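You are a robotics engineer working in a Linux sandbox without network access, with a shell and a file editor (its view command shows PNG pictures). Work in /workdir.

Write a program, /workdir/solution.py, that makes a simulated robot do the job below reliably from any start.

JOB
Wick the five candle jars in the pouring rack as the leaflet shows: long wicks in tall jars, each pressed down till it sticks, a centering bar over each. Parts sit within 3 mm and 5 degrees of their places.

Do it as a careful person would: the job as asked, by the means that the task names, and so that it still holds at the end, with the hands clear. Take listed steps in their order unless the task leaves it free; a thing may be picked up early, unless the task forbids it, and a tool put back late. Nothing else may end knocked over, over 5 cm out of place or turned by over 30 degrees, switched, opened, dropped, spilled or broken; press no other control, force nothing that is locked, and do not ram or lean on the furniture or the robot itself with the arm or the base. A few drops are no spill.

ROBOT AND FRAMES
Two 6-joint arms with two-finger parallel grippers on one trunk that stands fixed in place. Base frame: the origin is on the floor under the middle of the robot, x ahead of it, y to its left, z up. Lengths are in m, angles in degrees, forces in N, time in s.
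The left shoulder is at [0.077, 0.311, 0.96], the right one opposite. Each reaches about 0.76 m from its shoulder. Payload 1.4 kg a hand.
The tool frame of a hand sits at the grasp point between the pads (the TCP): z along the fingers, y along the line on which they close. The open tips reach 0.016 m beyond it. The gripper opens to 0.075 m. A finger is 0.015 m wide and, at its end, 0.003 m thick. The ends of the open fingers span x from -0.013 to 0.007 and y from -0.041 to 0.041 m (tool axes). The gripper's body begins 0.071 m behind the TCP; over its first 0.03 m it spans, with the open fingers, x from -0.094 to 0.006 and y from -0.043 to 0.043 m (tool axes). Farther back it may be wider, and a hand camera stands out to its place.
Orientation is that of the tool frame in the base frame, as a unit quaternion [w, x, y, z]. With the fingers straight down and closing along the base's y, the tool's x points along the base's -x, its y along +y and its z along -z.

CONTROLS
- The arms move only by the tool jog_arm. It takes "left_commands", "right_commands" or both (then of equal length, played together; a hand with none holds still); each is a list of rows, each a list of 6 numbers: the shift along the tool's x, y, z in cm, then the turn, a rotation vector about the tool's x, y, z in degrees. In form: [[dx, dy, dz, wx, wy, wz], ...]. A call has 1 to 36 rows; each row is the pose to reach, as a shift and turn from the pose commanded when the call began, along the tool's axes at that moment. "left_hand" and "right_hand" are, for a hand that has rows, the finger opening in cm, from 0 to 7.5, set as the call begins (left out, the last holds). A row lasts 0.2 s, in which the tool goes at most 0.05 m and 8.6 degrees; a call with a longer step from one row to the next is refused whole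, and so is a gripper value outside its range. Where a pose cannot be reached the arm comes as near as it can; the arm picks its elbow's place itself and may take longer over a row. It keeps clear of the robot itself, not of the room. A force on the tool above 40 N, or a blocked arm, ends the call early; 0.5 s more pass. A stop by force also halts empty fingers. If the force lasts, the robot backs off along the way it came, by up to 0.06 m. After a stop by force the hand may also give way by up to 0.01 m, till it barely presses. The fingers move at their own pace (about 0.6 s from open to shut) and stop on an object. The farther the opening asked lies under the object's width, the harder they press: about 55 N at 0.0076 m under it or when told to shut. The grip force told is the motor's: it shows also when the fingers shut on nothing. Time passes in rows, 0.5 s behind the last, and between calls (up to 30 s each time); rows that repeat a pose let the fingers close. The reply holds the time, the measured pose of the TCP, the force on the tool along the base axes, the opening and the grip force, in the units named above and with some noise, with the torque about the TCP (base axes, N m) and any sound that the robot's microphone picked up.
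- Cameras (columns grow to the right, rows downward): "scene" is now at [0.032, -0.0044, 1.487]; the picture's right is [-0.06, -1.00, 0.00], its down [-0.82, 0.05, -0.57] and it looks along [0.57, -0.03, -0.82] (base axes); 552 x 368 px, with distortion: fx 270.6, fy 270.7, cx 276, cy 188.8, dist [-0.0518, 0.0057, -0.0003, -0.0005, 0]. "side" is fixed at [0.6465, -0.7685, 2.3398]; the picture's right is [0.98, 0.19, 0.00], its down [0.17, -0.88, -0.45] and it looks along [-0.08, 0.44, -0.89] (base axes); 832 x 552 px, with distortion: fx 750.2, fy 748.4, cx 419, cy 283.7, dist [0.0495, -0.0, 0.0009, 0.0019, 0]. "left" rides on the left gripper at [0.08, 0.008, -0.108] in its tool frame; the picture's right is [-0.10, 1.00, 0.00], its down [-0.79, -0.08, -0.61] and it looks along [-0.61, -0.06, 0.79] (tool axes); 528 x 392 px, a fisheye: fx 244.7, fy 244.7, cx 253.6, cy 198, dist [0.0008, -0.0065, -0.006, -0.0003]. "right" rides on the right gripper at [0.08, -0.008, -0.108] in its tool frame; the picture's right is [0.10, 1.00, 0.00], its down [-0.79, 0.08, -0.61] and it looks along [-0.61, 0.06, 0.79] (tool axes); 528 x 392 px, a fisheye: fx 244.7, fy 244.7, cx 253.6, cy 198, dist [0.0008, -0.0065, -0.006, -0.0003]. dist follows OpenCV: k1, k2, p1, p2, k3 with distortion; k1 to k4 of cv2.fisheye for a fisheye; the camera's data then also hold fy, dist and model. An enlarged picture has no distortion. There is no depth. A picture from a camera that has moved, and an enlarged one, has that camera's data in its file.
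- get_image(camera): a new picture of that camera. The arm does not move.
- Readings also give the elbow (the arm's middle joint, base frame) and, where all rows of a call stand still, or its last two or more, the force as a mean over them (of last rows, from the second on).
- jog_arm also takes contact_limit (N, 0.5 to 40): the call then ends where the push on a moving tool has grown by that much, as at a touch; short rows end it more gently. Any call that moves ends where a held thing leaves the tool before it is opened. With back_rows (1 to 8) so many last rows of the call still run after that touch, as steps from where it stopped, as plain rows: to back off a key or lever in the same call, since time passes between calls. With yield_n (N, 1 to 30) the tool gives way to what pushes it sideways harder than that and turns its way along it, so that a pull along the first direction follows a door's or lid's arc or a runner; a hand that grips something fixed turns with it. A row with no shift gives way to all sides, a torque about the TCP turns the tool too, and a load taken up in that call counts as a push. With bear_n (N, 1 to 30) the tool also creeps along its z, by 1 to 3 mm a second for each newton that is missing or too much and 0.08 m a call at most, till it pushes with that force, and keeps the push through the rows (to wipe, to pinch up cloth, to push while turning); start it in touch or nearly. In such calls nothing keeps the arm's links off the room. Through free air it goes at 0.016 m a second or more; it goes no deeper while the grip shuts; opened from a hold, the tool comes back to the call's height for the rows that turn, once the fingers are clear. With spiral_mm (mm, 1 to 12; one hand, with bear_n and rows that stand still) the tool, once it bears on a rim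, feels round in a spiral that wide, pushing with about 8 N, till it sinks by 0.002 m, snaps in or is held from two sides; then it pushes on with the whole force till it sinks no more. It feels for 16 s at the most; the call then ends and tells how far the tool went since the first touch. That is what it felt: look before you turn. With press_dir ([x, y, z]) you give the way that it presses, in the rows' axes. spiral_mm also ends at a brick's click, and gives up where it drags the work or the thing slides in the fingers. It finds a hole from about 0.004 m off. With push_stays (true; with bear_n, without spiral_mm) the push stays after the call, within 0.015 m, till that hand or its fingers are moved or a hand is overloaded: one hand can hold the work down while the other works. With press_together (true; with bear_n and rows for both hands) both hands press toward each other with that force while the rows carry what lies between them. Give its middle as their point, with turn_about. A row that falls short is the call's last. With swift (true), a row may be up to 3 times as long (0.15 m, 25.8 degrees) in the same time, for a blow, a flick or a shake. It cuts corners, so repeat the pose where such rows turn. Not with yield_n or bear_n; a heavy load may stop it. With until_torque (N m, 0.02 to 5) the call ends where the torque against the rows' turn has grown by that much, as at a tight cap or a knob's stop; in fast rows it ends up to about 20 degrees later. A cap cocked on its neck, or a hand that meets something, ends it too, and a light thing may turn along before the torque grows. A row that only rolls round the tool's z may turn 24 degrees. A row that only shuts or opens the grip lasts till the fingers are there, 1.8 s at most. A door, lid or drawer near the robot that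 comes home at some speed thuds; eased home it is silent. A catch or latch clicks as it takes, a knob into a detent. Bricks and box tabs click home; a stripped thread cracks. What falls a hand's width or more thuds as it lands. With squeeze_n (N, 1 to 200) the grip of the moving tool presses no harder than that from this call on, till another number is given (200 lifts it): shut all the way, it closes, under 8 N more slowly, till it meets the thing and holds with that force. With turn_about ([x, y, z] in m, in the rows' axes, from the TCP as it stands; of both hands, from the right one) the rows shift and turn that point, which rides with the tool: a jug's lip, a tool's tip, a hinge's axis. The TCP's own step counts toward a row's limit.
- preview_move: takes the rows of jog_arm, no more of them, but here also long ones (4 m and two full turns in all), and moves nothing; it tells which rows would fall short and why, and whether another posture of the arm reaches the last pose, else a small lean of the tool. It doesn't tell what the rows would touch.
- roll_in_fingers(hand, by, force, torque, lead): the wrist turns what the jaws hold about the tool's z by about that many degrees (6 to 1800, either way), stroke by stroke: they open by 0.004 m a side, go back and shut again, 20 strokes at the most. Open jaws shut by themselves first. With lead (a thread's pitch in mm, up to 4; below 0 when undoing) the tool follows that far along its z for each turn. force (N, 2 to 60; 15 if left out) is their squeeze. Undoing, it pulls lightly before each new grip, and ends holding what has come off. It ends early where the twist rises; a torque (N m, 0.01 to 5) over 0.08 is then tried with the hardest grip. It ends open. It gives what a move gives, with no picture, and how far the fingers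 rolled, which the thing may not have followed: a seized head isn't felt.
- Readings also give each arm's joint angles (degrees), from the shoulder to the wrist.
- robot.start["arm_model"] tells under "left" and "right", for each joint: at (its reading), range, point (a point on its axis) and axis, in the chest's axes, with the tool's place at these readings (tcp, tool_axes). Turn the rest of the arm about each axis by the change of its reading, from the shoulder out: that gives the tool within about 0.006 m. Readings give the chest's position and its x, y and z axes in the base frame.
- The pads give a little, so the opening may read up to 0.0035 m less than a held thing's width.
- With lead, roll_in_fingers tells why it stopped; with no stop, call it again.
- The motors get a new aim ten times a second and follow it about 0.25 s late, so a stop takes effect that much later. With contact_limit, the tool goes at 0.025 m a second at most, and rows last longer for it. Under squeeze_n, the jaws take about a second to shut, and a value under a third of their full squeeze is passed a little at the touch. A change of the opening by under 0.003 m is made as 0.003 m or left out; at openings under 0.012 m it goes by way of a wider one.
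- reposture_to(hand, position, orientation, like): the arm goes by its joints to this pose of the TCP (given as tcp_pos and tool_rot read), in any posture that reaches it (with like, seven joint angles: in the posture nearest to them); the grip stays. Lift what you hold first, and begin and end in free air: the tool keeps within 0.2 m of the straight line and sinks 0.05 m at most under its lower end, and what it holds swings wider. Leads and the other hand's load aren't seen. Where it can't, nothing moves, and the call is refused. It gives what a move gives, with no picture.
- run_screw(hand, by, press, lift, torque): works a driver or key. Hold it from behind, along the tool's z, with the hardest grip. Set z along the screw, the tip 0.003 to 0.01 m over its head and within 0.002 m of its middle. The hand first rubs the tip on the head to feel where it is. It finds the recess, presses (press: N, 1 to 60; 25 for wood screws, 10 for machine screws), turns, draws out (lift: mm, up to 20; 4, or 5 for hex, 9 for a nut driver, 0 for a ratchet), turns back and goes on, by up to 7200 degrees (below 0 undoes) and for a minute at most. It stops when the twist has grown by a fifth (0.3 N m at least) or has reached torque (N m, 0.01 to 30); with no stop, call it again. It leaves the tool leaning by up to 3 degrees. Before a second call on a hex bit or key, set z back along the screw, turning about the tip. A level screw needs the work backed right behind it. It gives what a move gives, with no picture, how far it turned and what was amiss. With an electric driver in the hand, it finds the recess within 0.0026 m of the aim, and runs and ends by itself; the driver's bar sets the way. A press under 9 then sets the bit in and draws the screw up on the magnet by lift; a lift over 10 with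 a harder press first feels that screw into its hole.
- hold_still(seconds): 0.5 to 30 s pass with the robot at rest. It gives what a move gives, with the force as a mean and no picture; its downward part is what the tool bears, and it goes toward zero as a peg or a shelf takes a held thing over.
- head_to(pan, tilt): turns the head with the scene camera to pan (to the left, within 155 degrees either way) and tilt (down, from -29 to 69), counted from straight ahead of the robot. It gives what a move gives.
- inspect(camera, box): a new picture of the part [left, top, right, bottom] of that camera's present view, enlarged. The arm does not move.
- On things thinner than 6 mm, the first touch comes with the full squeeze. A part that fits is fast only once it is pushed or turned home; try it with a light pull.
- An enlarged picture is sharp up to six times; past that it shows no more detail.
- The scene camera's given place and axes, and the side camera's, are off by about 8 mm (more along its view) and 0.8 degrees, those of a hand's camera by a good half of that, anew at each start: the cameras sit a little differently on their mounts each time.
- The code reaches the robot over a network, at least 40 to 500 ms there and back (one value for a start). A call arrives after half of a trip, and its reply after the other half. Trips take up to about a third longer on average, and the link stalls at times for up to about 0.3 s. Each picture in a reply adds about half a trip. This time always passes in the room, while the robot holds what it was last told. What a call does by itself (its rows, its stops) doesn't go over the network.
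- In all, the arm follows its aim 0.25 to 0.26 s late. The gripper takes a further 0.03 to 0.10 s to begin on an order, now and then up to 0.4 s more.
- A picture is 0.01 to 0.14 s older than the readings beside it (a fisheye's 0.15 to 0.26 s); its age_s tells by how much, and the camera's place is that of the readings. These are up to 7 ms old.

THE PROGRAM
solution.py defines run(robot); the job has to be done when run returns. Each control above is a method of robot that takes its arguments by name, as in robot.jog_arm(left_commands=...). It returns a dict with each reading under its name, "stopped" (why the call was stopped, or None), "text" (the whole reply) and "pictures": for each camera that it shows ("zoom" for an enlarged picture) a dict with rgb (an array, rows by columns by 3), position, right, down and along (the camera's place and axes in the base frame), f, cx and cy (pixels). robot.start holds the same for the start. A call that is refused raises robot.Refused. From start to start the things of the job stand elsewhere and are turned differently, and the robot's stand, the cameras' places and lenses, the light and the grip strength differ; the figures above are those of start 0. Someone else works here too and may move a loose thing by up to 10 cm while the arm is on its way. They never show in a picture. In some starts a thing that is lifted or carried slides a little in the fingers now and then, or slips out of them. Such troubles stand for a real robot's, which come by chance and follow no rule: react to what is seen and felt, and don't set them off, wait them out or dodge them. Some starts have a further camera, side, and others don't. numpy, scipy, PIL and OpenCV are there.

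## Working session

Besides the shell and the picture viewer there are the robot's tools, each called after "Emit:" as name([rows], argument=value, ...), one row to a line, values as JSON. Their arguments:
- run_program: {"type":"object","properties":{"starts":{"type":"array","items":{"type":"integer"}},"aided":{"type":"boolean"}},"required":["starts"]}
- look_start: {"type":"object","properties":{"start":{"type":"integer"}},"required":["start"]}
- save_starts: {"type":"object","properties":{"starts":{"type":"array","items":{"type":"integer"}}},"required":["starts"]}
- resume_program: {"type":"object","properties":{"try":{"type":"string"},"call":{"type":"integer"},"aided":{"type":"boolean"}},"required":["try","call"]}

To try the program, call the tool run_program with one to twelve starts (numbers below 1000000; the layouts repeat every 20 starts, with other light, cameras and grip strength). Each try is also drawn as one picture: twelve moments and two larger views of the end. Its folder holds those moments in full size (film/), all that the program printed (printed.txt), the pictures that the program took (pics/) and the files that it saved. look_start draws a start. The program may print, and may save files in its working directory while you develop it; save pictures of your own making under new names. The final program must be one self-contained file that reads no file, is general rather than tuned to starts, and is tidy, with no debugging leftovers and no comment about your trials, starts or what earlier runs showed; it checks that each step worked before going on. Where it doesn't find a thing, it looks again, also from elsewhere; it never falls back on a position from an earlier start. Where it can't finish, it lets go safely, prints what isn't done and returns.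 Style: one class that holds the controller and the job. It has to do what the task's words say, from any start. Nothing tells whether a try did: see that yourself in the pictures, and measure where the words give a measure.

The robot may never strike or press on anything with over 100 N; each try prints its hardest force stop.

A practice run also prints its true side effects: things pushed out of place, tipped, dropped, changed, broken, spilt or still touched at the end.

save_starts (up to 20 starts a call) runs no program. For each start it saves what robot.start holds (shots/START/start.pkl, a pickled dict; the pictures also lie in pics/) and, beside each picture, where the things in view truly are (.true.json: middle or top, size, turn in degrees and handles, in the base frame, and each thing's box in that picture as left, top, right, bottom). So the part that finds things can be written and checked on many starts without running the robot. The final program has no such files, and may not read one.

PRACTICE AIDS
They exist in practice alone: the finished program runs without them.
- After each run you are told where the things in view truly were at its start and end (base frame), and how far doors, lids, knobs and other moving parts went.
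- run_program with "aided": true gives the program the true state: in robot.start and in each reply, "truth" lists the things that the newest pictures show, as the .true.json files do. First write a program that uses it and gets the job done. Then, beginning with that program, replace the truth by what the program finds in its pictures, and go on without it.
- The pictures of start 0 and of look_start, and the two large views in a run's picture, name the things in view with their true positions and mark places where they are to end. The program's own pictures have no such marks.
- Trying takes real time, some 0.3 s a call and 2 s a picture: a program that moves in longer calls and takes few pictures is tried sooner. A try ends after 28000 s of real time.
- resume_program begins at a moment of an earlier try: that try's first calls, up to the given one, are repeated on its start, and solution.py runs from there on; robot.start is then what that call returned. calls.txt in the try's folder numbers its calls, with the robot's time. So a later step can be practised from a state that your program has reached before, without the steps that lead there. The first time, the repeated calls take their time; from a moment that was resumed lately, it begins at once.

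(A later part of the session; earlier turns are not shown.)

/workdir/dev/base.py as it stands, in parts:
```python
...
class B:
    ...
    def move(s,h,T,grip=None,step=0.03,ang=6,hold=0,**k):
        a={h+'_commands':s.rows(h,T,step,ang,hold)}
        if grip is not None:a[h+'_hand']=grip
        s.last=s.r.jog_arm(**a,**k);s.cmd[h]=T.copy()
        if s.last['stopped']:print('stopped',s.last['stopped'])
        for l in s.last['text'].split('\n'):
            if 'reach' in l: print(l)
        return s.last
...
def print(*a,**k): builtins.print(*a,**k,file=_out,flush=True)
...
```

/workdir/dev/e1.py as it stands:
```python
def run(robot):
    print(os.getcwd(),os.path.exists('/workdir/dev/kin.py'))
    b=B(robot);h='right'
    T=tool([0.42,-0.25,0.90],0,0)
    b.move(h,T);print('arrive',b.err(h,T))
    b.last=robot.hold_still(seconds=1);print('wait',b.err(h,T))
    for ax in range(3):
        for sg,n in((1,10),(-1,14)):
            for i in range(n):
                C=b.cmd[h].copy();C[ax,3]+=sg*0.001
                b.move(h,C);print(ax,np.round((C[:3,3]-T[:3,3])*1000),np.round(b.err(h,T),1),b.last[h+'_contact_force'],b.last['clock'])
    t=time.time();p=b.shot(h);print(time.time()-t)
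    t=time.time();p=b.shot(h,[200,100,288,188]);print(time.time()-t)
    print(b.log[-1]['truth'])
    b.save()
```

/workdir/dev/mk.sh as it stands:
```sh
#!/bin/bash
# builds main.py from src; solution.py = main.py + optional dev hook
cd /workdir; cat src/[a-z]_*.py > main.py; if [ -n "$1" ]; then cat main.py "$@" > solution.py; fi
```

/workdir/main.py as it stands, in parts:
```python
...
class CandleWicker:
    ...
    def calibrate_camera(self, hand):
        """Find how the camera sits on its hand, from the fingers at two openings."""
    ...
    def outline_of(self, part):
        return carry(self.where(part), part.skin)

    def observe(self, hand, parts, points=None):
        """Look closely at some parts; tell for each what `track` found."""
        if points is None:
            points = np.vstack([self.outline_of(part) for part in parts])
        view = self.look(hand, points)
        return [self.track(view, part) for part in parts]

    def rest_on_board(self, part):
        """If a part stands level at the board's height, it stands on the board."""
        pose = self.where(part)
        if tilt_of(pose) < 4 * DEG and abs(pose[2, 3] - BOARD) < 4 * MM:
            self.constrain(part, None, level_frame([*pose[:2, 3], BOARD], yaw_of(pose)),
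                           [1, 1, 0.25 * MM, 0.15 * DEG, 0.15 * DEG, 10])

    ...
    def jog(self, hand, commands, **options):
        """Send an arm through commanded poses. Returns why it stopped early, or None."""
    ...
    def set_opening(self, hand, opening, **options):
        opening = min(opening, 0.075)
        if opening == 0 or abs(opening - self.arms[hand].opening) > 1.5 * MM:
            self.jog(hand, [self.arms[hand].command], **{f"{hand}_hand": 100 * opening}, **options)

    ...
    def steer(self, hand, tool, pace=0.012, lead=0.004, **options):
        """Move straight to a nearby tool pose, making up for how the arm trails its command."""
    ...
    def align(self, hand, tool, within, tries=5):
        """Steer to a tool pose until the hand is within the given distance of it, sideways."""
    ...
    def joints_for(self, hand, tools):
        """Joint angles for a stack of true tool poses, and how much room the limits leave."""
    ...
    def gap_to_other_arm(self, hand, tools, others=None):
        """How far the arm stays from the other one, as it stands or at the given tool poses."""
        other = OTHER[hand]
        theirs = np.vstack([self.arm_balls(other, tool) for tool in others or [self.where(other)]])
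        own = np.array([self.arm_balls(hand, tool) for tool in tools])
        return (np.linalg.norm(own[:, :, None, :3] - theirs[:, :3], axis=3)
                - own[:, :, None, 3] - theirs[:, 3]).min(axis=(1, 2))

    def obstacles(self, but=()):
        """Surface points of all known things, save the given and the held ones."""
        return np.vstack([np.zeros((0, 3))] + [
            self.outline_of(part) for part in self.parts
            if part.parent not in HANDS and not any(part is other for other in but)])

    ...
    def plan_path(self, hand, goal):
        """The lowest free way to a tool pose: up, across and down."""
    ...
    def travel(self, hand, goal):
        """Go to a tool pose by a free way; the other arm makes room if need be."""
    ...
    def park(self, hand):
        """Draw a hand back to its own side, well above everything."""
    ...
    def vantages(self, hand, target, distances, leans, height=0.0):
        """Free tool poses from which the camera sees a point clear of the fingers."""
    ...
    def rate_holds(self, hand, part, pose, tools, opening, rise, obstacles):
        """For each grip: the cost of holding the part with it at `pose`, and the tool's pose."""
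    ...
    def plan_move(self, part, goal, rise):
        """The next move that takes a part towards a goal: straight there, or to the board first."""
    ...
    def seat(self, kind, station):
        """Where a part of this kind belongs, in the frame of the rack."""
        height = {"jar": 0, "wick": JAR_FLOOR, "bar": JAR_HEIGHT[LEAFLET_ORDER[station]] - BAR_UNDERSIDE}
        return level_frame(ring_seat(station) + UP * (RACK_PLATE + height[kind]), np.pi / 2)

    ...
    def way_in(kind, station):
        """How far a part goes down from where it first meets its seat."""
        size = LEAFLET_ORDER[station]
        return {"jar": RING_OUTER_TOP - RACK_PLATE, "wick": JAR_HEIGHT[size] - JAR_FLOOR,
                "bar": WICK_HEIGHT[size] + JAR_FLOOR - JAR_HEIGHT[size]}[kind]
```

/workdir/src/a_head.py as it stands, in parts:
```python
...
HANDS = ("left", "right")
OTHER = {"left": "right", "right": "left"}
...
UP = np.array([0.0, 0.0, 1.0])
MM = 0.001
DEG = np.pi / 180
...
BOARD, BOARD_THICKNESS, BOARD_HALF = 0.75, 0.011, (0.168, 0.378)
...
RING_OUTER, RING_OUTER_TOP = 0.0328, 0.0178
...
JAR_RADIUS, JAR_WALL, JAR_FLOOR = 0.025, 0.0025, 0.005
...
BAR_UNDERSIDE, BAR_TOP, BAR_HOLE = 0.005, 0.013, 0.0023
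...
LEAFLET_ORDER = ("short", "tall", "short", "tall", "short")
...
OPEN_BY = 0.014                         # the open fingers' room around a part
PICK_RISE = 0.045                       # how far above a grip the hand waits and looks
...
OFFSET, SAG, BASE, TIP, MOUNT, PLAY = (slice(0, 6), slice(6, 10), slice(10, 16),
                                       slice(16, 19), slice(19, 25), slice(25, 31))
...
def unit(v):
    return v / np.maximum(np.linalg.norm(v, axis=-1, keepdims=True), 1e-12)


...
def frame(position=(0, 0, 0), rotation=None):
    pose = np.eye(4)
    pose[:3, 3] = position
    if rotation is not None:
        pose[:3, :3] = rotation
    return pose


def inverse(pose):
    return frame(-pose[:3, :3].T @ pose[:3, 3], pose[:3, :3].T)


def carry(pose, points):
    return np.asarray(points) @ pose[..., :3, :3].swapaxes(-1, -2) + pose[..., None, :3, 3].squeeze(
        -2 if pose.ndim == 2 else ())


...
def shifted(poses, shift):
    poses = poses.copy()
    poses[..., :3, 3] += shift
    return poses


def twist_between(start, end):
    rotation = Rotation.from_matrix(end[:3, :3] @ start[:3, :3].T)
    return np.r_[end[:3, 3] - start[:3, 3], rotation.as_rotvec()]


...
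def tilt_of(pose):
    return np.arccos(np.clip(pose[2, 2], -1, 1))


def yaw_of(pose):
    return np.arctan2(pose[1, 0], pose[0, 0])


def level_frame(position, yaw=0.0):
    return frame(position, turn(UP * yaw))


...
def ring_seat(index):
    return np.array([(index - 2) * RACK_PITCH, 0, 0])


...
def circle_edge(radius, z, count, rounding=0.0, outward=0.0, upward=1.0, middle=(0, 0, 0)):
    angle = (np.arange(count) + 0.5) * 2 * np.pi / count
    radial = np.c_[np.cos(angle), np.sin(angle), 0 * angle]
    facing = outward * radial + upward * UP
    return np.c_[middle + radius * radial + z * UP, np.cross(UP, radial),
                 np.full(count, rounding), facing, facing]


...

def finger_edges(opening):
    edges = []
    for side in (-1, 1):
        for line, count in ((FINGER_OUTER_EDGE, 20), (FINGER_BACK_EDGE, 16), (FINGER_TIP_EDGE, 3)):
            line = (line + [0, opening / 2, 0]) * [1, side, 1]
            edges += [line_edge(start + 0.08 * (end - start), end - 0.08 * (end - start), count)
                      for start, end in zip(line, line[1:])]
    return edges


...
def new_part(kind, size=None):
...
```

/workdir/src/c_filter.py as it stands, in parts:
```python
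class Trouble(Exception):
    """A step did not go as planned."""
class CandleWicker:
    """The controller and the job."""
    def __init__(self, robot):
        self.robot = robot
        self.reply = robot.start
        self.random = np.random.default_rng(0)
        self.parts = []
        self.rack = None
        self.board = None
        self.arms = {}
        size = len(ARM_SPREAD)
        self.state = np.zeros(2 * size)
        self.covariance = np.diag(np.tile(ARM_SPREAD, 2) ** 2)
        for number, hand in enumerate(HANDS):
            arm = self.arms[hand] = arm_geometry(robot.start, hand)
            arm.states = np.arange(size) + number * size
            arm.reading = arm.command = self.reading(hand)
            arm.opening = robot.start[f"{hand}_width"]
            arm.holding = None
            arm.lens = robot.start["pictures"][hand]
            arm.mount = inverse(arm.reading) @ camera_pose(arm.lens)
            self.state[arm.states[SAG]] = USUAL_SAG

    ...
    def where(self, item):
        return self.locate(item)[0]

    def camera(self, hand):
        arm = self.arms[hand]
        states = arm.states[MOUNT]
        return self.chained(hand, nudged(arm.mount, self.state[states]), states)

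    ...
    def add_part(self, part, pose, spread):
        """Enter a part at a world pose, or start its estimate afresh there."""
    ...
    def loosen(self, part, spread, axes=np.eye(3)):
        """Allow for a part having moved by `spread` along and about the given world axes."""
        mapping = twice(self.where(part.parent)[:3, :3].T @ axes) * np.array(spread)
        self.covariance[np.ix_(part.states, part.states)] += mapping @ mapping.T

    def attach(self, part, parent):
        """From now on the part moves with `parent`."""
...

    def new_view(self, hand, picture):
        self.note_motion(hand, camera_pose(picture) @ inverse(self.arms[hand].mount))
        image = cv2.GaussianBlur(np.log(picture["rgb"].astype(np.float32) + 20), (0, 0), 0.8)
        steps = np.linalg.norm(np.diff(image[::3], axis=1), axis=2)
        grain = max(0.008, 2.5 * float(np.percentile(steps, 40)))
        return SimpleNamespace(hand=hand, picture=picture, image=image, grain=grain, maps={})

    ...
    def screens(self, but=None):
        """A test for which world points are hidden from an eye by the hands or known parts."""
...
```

```bash
cd /workdir && export OMP_NUM_THREADS=1 && (python3 dev/t4.py 0 1 2 3 4 5 6 7 8 > /tmp/a.txt & python3 dev/t4.py 9 10 12 13 14 15 17 18 19 > /tmp/b.txt; wait; cat /tmp/a.txt /tmp/b.txt)
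```

```text
start 0
   jar l1.9/-35/50 l2.0/-40/50 l3.3/-55/50 l1.3/-40/50 r0.3/15/50 1
   wick l1.2/-35/3 r0.6/-25/3 r0.2/10/3 l1.5/-40/3 r0.3/15/3 4
   bar r6.7*/-20/16 r3.1/-30/16 r0.9/-0/66 r6.2*/-5/16 r2.2/-15/66 29
start 1
   jar l1.2/-25/50 l2.0/-40/50 l3.0*/-0/50 l0.7/-30/50 r0.7/-30/50 2
   wick l0.6/-25/3 r0.6/-25/3 r0.2/10/3 l1.1/-35/3 r0.4/-20/3 5
   bar r5.6*/-35/66 r1.9/10/66 r0.4/5/66 r3.4/-35/16 r1.4/20/66 19
start 2
   jar l1.7/-30/50 l1.7/-30/50 l3.0*/-0/50 l0.3/-20/50 r0.0/-0/50 2
   wick l0.2/10/3 r0.2/10/3 r0.2/10/3 r0.6/-25/3 r0.2/10/3 6
   bar r3.5/-35/16 r0.6/-10/66 r1.4/-0/66 r1.5/-30/66 r0.4/-0/66 22
start 3
   jar l2.0/-40/50 l0.9/20/50 l0.5/5/50 l0.7/-30/50 l0.2/10/50 1
   wick r1.1/-35/3 l0.6/-25/3 l0.2/10/3 r0.7/-25/3 l0.6/-25/3 4
   bar r0.9/-10/66 l4.0/-30/16 r4.1*/-0/16 r1.7/-30/66 l2.1/-35/66 22
start 4
   jar l1.7/-30/50 l0.5/5/50 l1.7/-30/50 l0.0/-0/50 l0.3/-20/50 1
   wick l0.2/10/3 l0.2/10/3 r0.2/10/3 l0.2/10/3 r0.6/25/3 6
   bar r2.9*/-0/16 r3.4/-35/16 r0.5/-10/66 l1.3/30/66 r4.4/15/66 22
start 5
   jar l0.9/20/50 l1.8/-30/50 l3.2/-45/50 l0.5/-25/50 r1.2/-35/50 1
   wick l0.6/-25/3 l1.1/-35/3 r1.1/-30/3 l0.9/-30/3 r1.7/-40/3 3
   bar r7.2*/-40/66 r6.7*/-20/16 r3.2/-30/16 r5.5*/-0/16 r4.1/-40/16 38
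start 6
   jar l1.7/-30/50 l2.0/-40/50 l3.8*/-0/50 l0.8/-30/50 r1.1/-35/50 1
   wick l0.8/-30/3 l1.5/-40/3 r0.9/-30/3 l1.2/-35/3 r1.4/-40/3 3
   bar r5.9*/-0/66 r6.2/-45/16 r3.0/-30/16 r5.9*/-0/16 r5.9/-40/16 35
start 7
   jar l4.2*/-30/50 l2.9/-45/50 l1.0/30/50 l2.9*/-0/50 r0.7/-30/50 3
   wick r0.6/-25/3 r0.6/-25/3 l0.7/-25/3 r0.8/-30/3 r1.1/-35/3 5
   bar r2.9/-25/16 r2.7/-25/16 r4.5/-35/16 r2.7/-25/16 l2.4/-45/66 15
start 8
   jar l0.9/15/50 l1.9/-35/50 l3.5/-55/50 l0.7/-30/50 r0.9/-30/50 1
   wick l0.7/-25/3 l1.4/-40/3 r0.8/-30/3 l1.1/-35/3 r1.4/-35/3 3
   bar r7.2*/-45/16 r7.5*/-25/66 r3.0/-30/16 r5.8*/-0/16 r3.5/-35/16 29
start 9
   jar l0.5/5/50 l0.8/10/50 l1.7/-30/50 l0.0/-0/50 r0.0/-0/50 2
   wick l0.2/10/3 l0.2/10/3 r0.2/10/3 l0.2/10/3 r0.2/10/3 7
   bar r4.3*/-35/16 r1.0/-15/66 r0.6/5/66 r2.4/-30/66 r0.4/-5/66 24
start 10
   jar l0.5/5/50 l0.5/5/50 l2.0/-40/50 l0.0/-0/50 r0.0/-0/50 2
   wick l0.2/10/3 r0.2/10/3 r0.2/10/3 l0.2/10/3 r0.2/10/3 7
   bar r3.5*/-15/16 r1.6/-10/66 r0.4/-0/66 r2.7/-20/16 r0.9/5/66 24
start 12
   jar l2.7/-45/50 l1.0/30/50 l0.5/5/50 l1.0/-35/50 l0.0/5/50 1
   wick r0.4/15/3 r0.6/-25/3 l0.2/10/3 r0.3/15/3 l0.4/-20/3 5
   bar r0.4/-0/66 r2.6/-20/16 l3.5/-35/16 r0.4/5/66 l2.1/-35/66 7
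start 13
   jar l0.5/5/50 l0.5/5/50 l1.7/-30/50 l0.0/-0/50 r0.0/-0/50 2
   wick l0.2/10/3 l0.2/10/3 r0.2/10/3 l0.2/10/3 r0.2/10/3 7
   bar r2.9*/-0/16 r1.4/-15/66 r0.4/-5/66 r2.3/-30/66 r1.6/-5/66 34
start 14
   jar l2.0/-40/50 r0.9/25/50 l0.7/15/50 l0.7/-30/50 l0.2/15/50 1
   wick r0.6/-25/3 l0.6/-25/3 l0.4/-20/3 r0.3/15/3 l0.6/-25/3 5
   bar r1.0/-15/66 r1.4/-25/66 r6.2*/-5/16 r3.5/-35/16 r6.3*/-0/66 27
start 15
   jar l0.5/5/50 l1.4/30/50 l3.1/-50/50 l0.0/-0/50 r0.5/-25/50 2
   wick l0.2/10/3 r0.2/10/3 r0.2/10/3 r0.2/10/3 r0.2/10/3 7
   bar r1.7/-25/66 r0.4/-0/66 r0.5/-0/66 r3.7/-35/16 r1.6/20/66 23
start 17
   jar l0.5/5/50 r1.2/-25/50 r3.2/-50/50 l0.3/-20/50 r0.0/-0/50 2
   wick l0.2/10/3 r0.2/10/3 r0.2/10/3 r0.2/10/3 r0.2/10/3 7
   bar r1.1/-15/66 r0.4/-0/66 r1.8/-0/16 r0.4/-5/66 r1.4/-0/66 9
start 18
   jar l2.0/-40/50 r0.6/15/50 l3.0*/-0/50 l0.7/-30/50 r1.0/-35/50 2
   wick l0.6/-25/3 r0.6/-25/3 r0.2/10/3 l1.1/-35/3 r0.4/-20/3 5
   bar r3.6*/5/16 r3.4/-20/16 r0.6/-10/66 r3.4/-35/16 r1.9/10/66 25
start 19
   jar l3.8*/-30/50 r0.5/5/50 l1.2/15/50 l2.0/-45/50 l0.8/-30/50 2
   wick r0.2/10/3 r0.3/15/3 l0.7/-25/3 r0.2/10/3 r0.9/-30/3 6
   bar r1.3/-25/66 r1.0/-20/66 r5.4*/-5/16 r0.4/-5/66 r2.4/-30/66 14
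```

```bash
cd /workdir && export OMP_NUM_THREADS=1 && cat > src/g_handle.py <<'E'

    # ------------------------------------------------------------ handling

    def study_rack(self, hand, count):
        """Look at the rack from widely differing postures, to learn the arm's errors."""
        arm, visited = self.arms[hand], []
        for number in range(count):
            rack = self.where(self.rack)
            seats = sorted((carry(rack, ring_seat(k)) for k in range(5)),
                           key=lambda seat: np.linalg.norm(seat - arm.points[0]))
            target = seats[1 + number % 2]
            tools = self.vantages(hand, target, (0.3, 0.36), (-10, 5, 20, 35), height=0.17)
            joints = self.joints_for(hand, tools)[0] * [2, 1, 1, 1.5, 2, 0.6]
            if visited:
                best = np.min([np.linalg.norm(joints - old, axis=1) for old in visited], axis=0).argmax()
            else:
                best = np.argmin(np.abs(joints[:, 4:]).sum(1) + tools[:, 2, 2])
            visited.append(joints[best])
            self.travel(hand, tools[best])
            if number == 0:
                self.calibrate_camera(hand)
                self.set_opening(hand, 0.075)
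            self.observe(hand, [self.rack])

    def pick(self, move, part):
        hand, arm = move.hand, self.arms[move.hand]
        hold = inverse(self.where(part)) @ move.tool
        up = unit(UP - move.tool[:3, 1] * move.tool[2, 1])
        self.set_opening(hand, move.width + OPEN_BY)
        self.travel(hand, shifted(move.tool, up * PICK_RISE))
        for rise in (0.7 * PICK_RISE, 0):
            if not self.observe(hand, [part])[0]:
                raise Trouble(f"the {part.name} is not where it was")
            self.align(hand, shifted(self.where(part) @ hold, up * rise), 1.2 * MM)
        self.observe(hand, [part])
        self.align(hand, self.where(part) @ hold, 0.8 * MM)
        self.set_opening(hand, 0, squeeze_n=40)
        if not -3.6 * MM < arm.opening - move.width < 2 * MM or arm.opening < 0.5 * MM:
            raise Trouble(f"the fingers missed the {part.name}")
        self.attach(part, hand)
        arm.holding, arm.held_width = part, arm.opening
        self.loosen(part, np.repeat([0.7 * MM, 1.5 * DEG], 3))
        self.steer(hand, shifted(self.where(hand), up * 0.025))
        if not self.observe(hand, [part])[0]:
            raise Trouble(f"the {part.name} is not seen in the {hand} hand")

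    def release(self, hand, rise):
        arm = self.arms[hand]
        part, tool = arm.holding, self.where(hand)
        self.attach(part, None)
        self.loosen(part, np.repeat([0.7 * MM, 1.0 * DEG], 3))
        arm.holding = None
        self.set_opening(hand, arm.held_width + OPEN_BY + MM)
        self.steer(hand, shifted(tool, rise * unit(UP - tool[:3, 1] * tool[2, 1])), lead=0.002)

    def tool_for(self, hand, part, pose, rise):
        """The best pose in which the hand can bring what it holds to `pose`."""
        cost, tools = self.rate_holds(hand, part, pose, inverse(part.pose)[None],
                                      self.arms[hand].held_width + OPEN_BY, rise, self.obstacles())
        return tools[0] if np.isfinite(cost[0]) else None

    def put_down(self, hand, part, pose):
        tool = self.tool_for(hand, part, pose, 0.02)
        if tool is None:
            raise Trouble(f"the {part.name} can't be put down as it is held")
        pose = tool @ part.pose
        self.travel(hand, shifted(tool, UP * 0.02))
        self.observe(hand, [part])
        for rise in (0.005, 0):
            self.steer(hand, shifted(pose @ inverse(part.pose), UP * rise))
        self.release(hand, PICK_RISE)
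        self.observe(hand, [part])
        self.rest_on_board(part)

    def post_watch(self, hand, points, busy):
        """Place a hand so that its camera sees from the side where the other hand works."""
        target, worker = points.mean(0), OTHER[hand]
        tools = self.vantages(hand, target, (0.27, 0.33, 0.4), (20, 35, 50, 60))
        if len(tools):
            tools = tools[self.gap_to_other_arm(hand, tools, busy) > 0.035]
        if not len(tools):
            return False
        hidden, eyes = self.screens(), carry(tools, self.arms[hand].mount[None, :3, 3])[:, 0]
        sight = unit(target - self.camera(worker)[0][:3, 3])
        across = np.abs(unit(target - eyes) @ unit(np.cross(UP, sight)))
        score = (across - 1.5 * np.linalg.norm(target - eyes, axis=1)
                 - 2 * np.array([hidden(eye, points).mean() for eye in eyes]))
        for tool in tools[np.argsort(-score)[:5]]:
            if self.gap_to_other_arm(hand, sum(self.plan_path(hand, tool), [])[::3]).min() > 0.02:
                self.travel(hand, tool)
                return True
        return False

    def place_of(self, kind, station, rise=0.0):
        """The world pose of a part that is `rise` above its seat, going by what carries it."""
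        pose = self.where(self.rack) @ self.seat(kind, station)
        placed = self.stations[station]
        if kind == "wick":
            pose[:2, 3] = self.where(placed["jar"])[:2, 3]
        pose = shifted(pose, UP * rise)
        if kind == "bar":
            wick = self.where(placed["wick"])
            along = min(pose[2, 3] + BAR_UNDERSIDE - wick[2, 3], placed["wick"].height)
            pose[:2, 3] = carry(wick, UP * along)[:2]
        return pose

    def insert(self, hand, part, station):
        kind, placed, arm = part.kind, self.stations[station], self.arms[hand]
        depth = self.way_in(kind, station)
        tool = self.tool_for(hand, part, self.place_of(kind, station), depth + 0.01)
        if tool is None:
            raise Trouble(f"the {part.name} can't be put in as it is held")
        spin = inverse(self.place_of(kind, station)) @ tool @ part.pose

        def aim(rise):
            return self.place_of(kind, station, rise) @ spin @ inverse(part.pose)

        def survey(hands):
            for eye in hands:
                points = np.vstack([self.outline_of(each) for each in [part, *placed.values()]]
                                   + [carry(self.place_of("jar", station), RING_ZONE)])
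                self.observe(eye, [self.rack, *placed.values(), part], points)

        self.travel(hand, aim(depth + 0.015))
        survey([hand])
        mouth = self.place_of(kind, station, depth)[:3, 3]
        points = np.vstack([circle_edge(JAR_RADIUS + 0.002 if kind == "jar" else 0.004, z, 8, middle=mouth)[:, :3]
                            for z in (0.002, 0.008, 0.014)])
        hands = [hand] + [OTHER[hand]] * self.post_watch(OTHER[hand], points, [aim(0), aim(depth)])
        self.align(hand, aim(depth + 0.006), MM)
        survey(hands)
        self.align(hand, aim(depth + 0.0025), 0.4 * MM)
        survey(hands)
        self.align(hand, aim(depth + 0.0025), 0.3 * MM, tries=8)
        rises = [depth - 0.001, depth - 0.004, depth / 2, 0.005, 0.0]
        for rise in rises:
            self.steer(hand, aim(rise), pace=0.004, lead=0.003)
            survey(hands)
            if kind == "wick" and rise == 0.005:
                self.align(hand, aim(rise), 0.4 * MM)
        if kind == "wick":
            self.jog(hand, [arm.command] * 10, bear_n=12, press_dir=(-self.where(hand)[2, :3]).tolist())
            arm.command = arm.reading
            survey(hands)
            self.steer(hand, aim(0.005), pace=0.003)
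            survey(hands)
            self.steer(hand, aim(0.0), pace=0.003)
            self.steer(hand, aim(0.0), pace=0.003)
        else:
            self.steer(hand, aim(-0.001), pace=0.004, lead=0.003)
        self.release(hand, PICK_RISE)
        survey(hands)
        placed[kind] = part
E
python3 - <<'E'
s=open('/workdir/src/a_head.py').read()
s=s.replace('''def finger_edges(opening):''','''RING_ZONE = circle_edge(RING_OUTER + 0.012, 0, 12)[:, :3]


def finger_edges(opening):''')
open('/workdir/src/a_head.py','w').write(s)
s=open('/workdir/src/c_filter.py').read()
s=s.replace('''        self.board = None
''','''        self.board = None
        self.stations = [{} for _ in LEAFLET_ORDER]
''')
open('/workdir/src/c_filter.py','w').write(s)
E
cat > dev/log.py <<'E'

# ---- dev logging
import pickle, time, builtins, traceback, os
np.set_printoptions(precision=2,suppress=True,linewidth=220)
_out=open('out.txt','w');_t0=time.time();_n=[0,0];os.makedirs('views',exist_ok=True);_cur=[None,[]]
def log(*a): builtins.print(*a,file=_out,flush=True)
def pstr(T): return f"{T[:3,3]*1000} t{tilt_of(T)/DEG:.1f} y{yaw_of(T)/DEG:.1f}"
def _flush():
    v,fits=_cur
    if v is not None:
        p=dict(v.picture);p['rgb']=cv2.imencode('.jpg',p['rgb'],[1,96,cv2.IMWRITE_JPEG_SAMPLING_FACTOR,cv2.IMWRITE_JPEG_SAMPLING_FACTOR_444])[1]
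        pickle.dump(dict(pic=p,hand=v.hand,fits=fits,snap=v.snap),open(f'views/{v.n:04d}.pkl','wb'))
    _cur[:]=[None,[]]
def wrap(name):
    def deco(f):
        old=getattr(CandleWicker,name);setattr(CandleWicker,name,lambda s,*a,**k:f(old,s,*a,**k))
    return deco
def snap(s):
    return dict(state=s.state.copy(),cov=s.covariance.astype(np.float32),parts=[(p.kind,p.size,p.pose,p.parent,p.states) for p in s.parts],arms={h:(a.reading,a.opening) for h,a in s.arms.items()})
@wrap('new_view')
def _(old,s,hand,picture):
    _flush();v=old(s,hand,picture);_n[1]+=1;v.n=_n[1];v.snap=snap(s);_cur[0]=v;log(f"    view {v.n} {hand} f{picture['f']:.0f} grain {v.grain:.3f}");return v
@wrap('track')
def _(old,s,view,part,*a,**k):
    T=s.where(part);rec=[];m=s.match
    def mm(*x):
        f=m(*x);rec.append(f);return f
    s.match=mm
    try:r=old(s,view,part,*a,**k)
    finally:del s.match
    d=twist_between(T,s.where(part))
    for f in rec:
        if f is not None:_cur[1].append((part.kind,part.size,f))
    log(f"      {part.name}: {r}",' '.join('-' if f is None else f'q{f.quality:.2f}/s{f.strain:.0f}/v{f.share:.2f}' for f in rec),'d',d[:3]*1000,d[3:]/DEG,'now',pstr(s.where(part)));return r
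@wrap('jog')
def _(old,s,hand,commands,**k):
    r=old(s,hand,commands,**k);a=s.arms[hand];d=twist_between(commands[-1],a.reading);R=s.reply
    log(f"    jog {hand} n{len(commands)} {k or ''} t{R['clock']:.0f} at",s.where(hand)[:3,3]*1000,'lag',d[:3]*1000,d[3:]/DEG,'F',R[hand+'_contact_force'],'w',R[hand+'_width'],R[hand+'_finger_force'],r or '')
    extra=[l for l in R['text'].split('\n') if l.strip() and not l.startswith(('clock','left_','right_','chest','head'))]
    if extra:log('       TEXT',' | '.join(extra)[:400])
    return r
@wrap('steer')
def _(old,s,hand,tool,*a,**k):
    r=old(s,hand,tool,*a,**k);d=twist_between(tool,s.where(hand));log('      err',d[:3]*1000,d[3:]/DEG);return r
for _name in('travel','park','pick','release','put_down','insert','post_watch','study_rack'):
    def _mk(name):
        @wrap(name)
        def _(old,s,*a,**k):
            log(f"  {name}",*[x if isinstance(x,(str,int)) else getattr(x,'name','') for x in a],f'[{time.time()-_t0:.0f}s]');return old(s,*a,**k)
    _mk(_name)
def arms_report(s):
    for h in HANDS:x=s.state[s.arms[h].states];log(h,x[:10]/DEG,x[10:13]/MM,x[13:16]/DEG,x[TIP]/MM,x[MOUNT]*np.repeat([1000,57.3],3))
E
cat > dev/h1.py <<'E'
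def part_of(t):
    n=t['name'];kind=n.split()[-1];size={'short':'short','tall':'tall','long':'tall'}.get(n.split()[0]);p=new_part(kind,size)
    return p,level_frame([*t['centre'][:2],round(t['foot_top_z'][0]/.011-.18)*.011+.002],t['yaw']*DEG)
def run(robot):
    s=CandleWicker(robot);pickle.dump(robot.start,open('start.pkl','wb'))
    try:
        for t in robot.start['truth']:
            p,T=part_of(t);s.add_part(p,T,[2*MM,2*MM,MM,DEG,DEG,2*DEG]);s.rest_on_board(p)
        s.rack=[p for p in s.parts if p.kind=='rack'][0]
        c=np.mean([p.pose[:3,3] for p in s.parts if p.kind=='wick'],0);s.board=new_part('board');s.add_part(s.board,frame([c[0]+.083,c[1]-.04,BOARD]),[MM]*6)
        for h in('right','left'):s.study_rack(h,6)
        arms_report(s);done=[]
        for kind in('jar','wick','bar'):
            for k in STATIONS:
                log('=====',kind,k);goal=s.place_of(kind,k);rise=s.way_in(kind,k)+.015
                opts=[(s.plan_move(p,goal,rise),p) for p in s.parts if p.kind==kind and p.size in(None,LEAFLET_ORDER[k]) and not any(p is d for d in done)][:2]
                m,p=min(opts,key=lambda o:o[0].cost)
                while True:
                    log('move',m.hand,m.cost,m.width,m.stop is not None,pstr(m.tool),'lean',-np.arcsin(m.tool[2,0])/DEG)
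                    s.pick(m,p)
                    if m.stop is None:break
                    s.put_down(m.hand,p,m.stop);m=s.plan_move(p,goal,rise)
                s.insert(m.hand,p,k);done.append(p)
        for h in HANDS:s.park(h)
    except Exception: log(traceback.format_exc())
    _flush();arms_report(s)
    for p in s.parts:log(p.name,pstr(s.where(p)))
STATIONS=(2,1)
E
dev/mk.sh dev/log.py dev/h1.py && python3 -c "import solution" && rm -rf out.txt views; python3 -c "
import pickle;s=pickle.load(open('runs/005_start9/start.pkl','rb'));print(len(s['truth']))"; grep -c name shots/11/pics/*.true.json; python3 - <<'E'
import json,glob
for f in glob.glob('/workdir/shots/11/pics/*.true.json'):
    j=json.load(open(f));print(f,len(j))
E
```

```text
16
shots/11/pics/000_left.true.json:1
shots/11/pics/000_right.true.json:1
shots/11/pics/000_scene.true.json:1
shots/11/pics/000_side.true.json:1
/workdir/shots/11/pics/000_side.true.json 2
/workdir/shots/11/pics/000_scene.true.json 2
/workdir/shots/11/pics/000_right.true.json 2
/workdir/shots/11/pics/000_left.true.json 2
```

Emit:
run_program(starts=[11], aided=true)

```text
start 11: the program ran to its end; ended at 330 s after 251 calls; force stops 0; side effects: none; picture: runs/006_start11/film.png
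truly, at the start (base frame, m): pouring rack middle [0.491, 0.02, 0.761], turned -99.0 degrees; short candle jar middle [0.518, 0.383, 0.775], turned 70.0 degrees; centering bar middle [0.533, -0.237, 0.757], turned -43.0 degrees; tall candle jar middle [0.356, 0.317, 0.783], turned -90.0 degrees; centering bar middle [0.435, -0.27, 0.757], turned -90.0 degrees; short candle jar middle [0.49, 0.265, 0.775], turned -90.0 degrees; centering bar middle [0.374, -0.28, 0.757], turned -135.0 degrees; tall candle jar middle [0.247, 0.176, 0.783], turned -141.0 degrees; centering bar middle [0.274, -0.282, 0.756], turned -147.0 degrees; short candle jar middle [0.294, 0.381, 0.774], turned -90.0 degrees; centering bar middle [0.354, -0.199, 0.757], turned -81.0 degrees; short wick middle [0.305, 0.17, 0.787], turned -90.0 degrees; long wick middle [0.305, 0.005, 0.796], turned -90.0 degrees; short wick middle [0.305, 0.115, 0.787], turned -90.0 degrees; long wick middle [0.305, -0.05, 0.796], turned -90.0 degrees; short wick middle [0.305, 0.06, 0.787], turned -90.0 degrees
truly, at the end (base frame, m): pouring rack middle [0.491, 0.02, 0.761], turned -99.0 degrees; short candle jar middle [0.491, 0.019, 0.783], turned 38.0 degrees; centering bar middle [0.533, -0.237, 0.757], turned -43.0 degrees; tall candle jar middle [0.503, 0.097, 0.792], turned 77.0 degrees; centering bar middle [0.435, -0.27, 0.757], turned -90.0 degrees; short candle jar middle [0.49, 0.265, 0.775], turned -90.0 degrees; centering bar middle [0.374, -0.28, 0.757], turned -135.0 degrees; tall candle jar middle [0.247, 0.176, 0.783], turned -141.0 degrees; centering bar middle [0.274, -0.282, 0.756], turned -147.0 degrees; short candle jar middle [0.294, 0.381, 0.774], turned -90.0 degrees; centering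 bar middle [0.354, -0.199, 0.757], turned -81.0 degrees; short wick middle [0.491, 0.019, 0.802], turned 74.0 degrees; long wick middle [0.305, 0.005, 0.796], turned -89.0 degrees; short wick middle [0.305, 0.115, 0.787], turned -90.0 degrees; long wick middle [0.305, -0.05, 0.796], turned -90.0 degrees; short wick middle [0.305, 0.06, 0.787], turned -90.0 degrees
```

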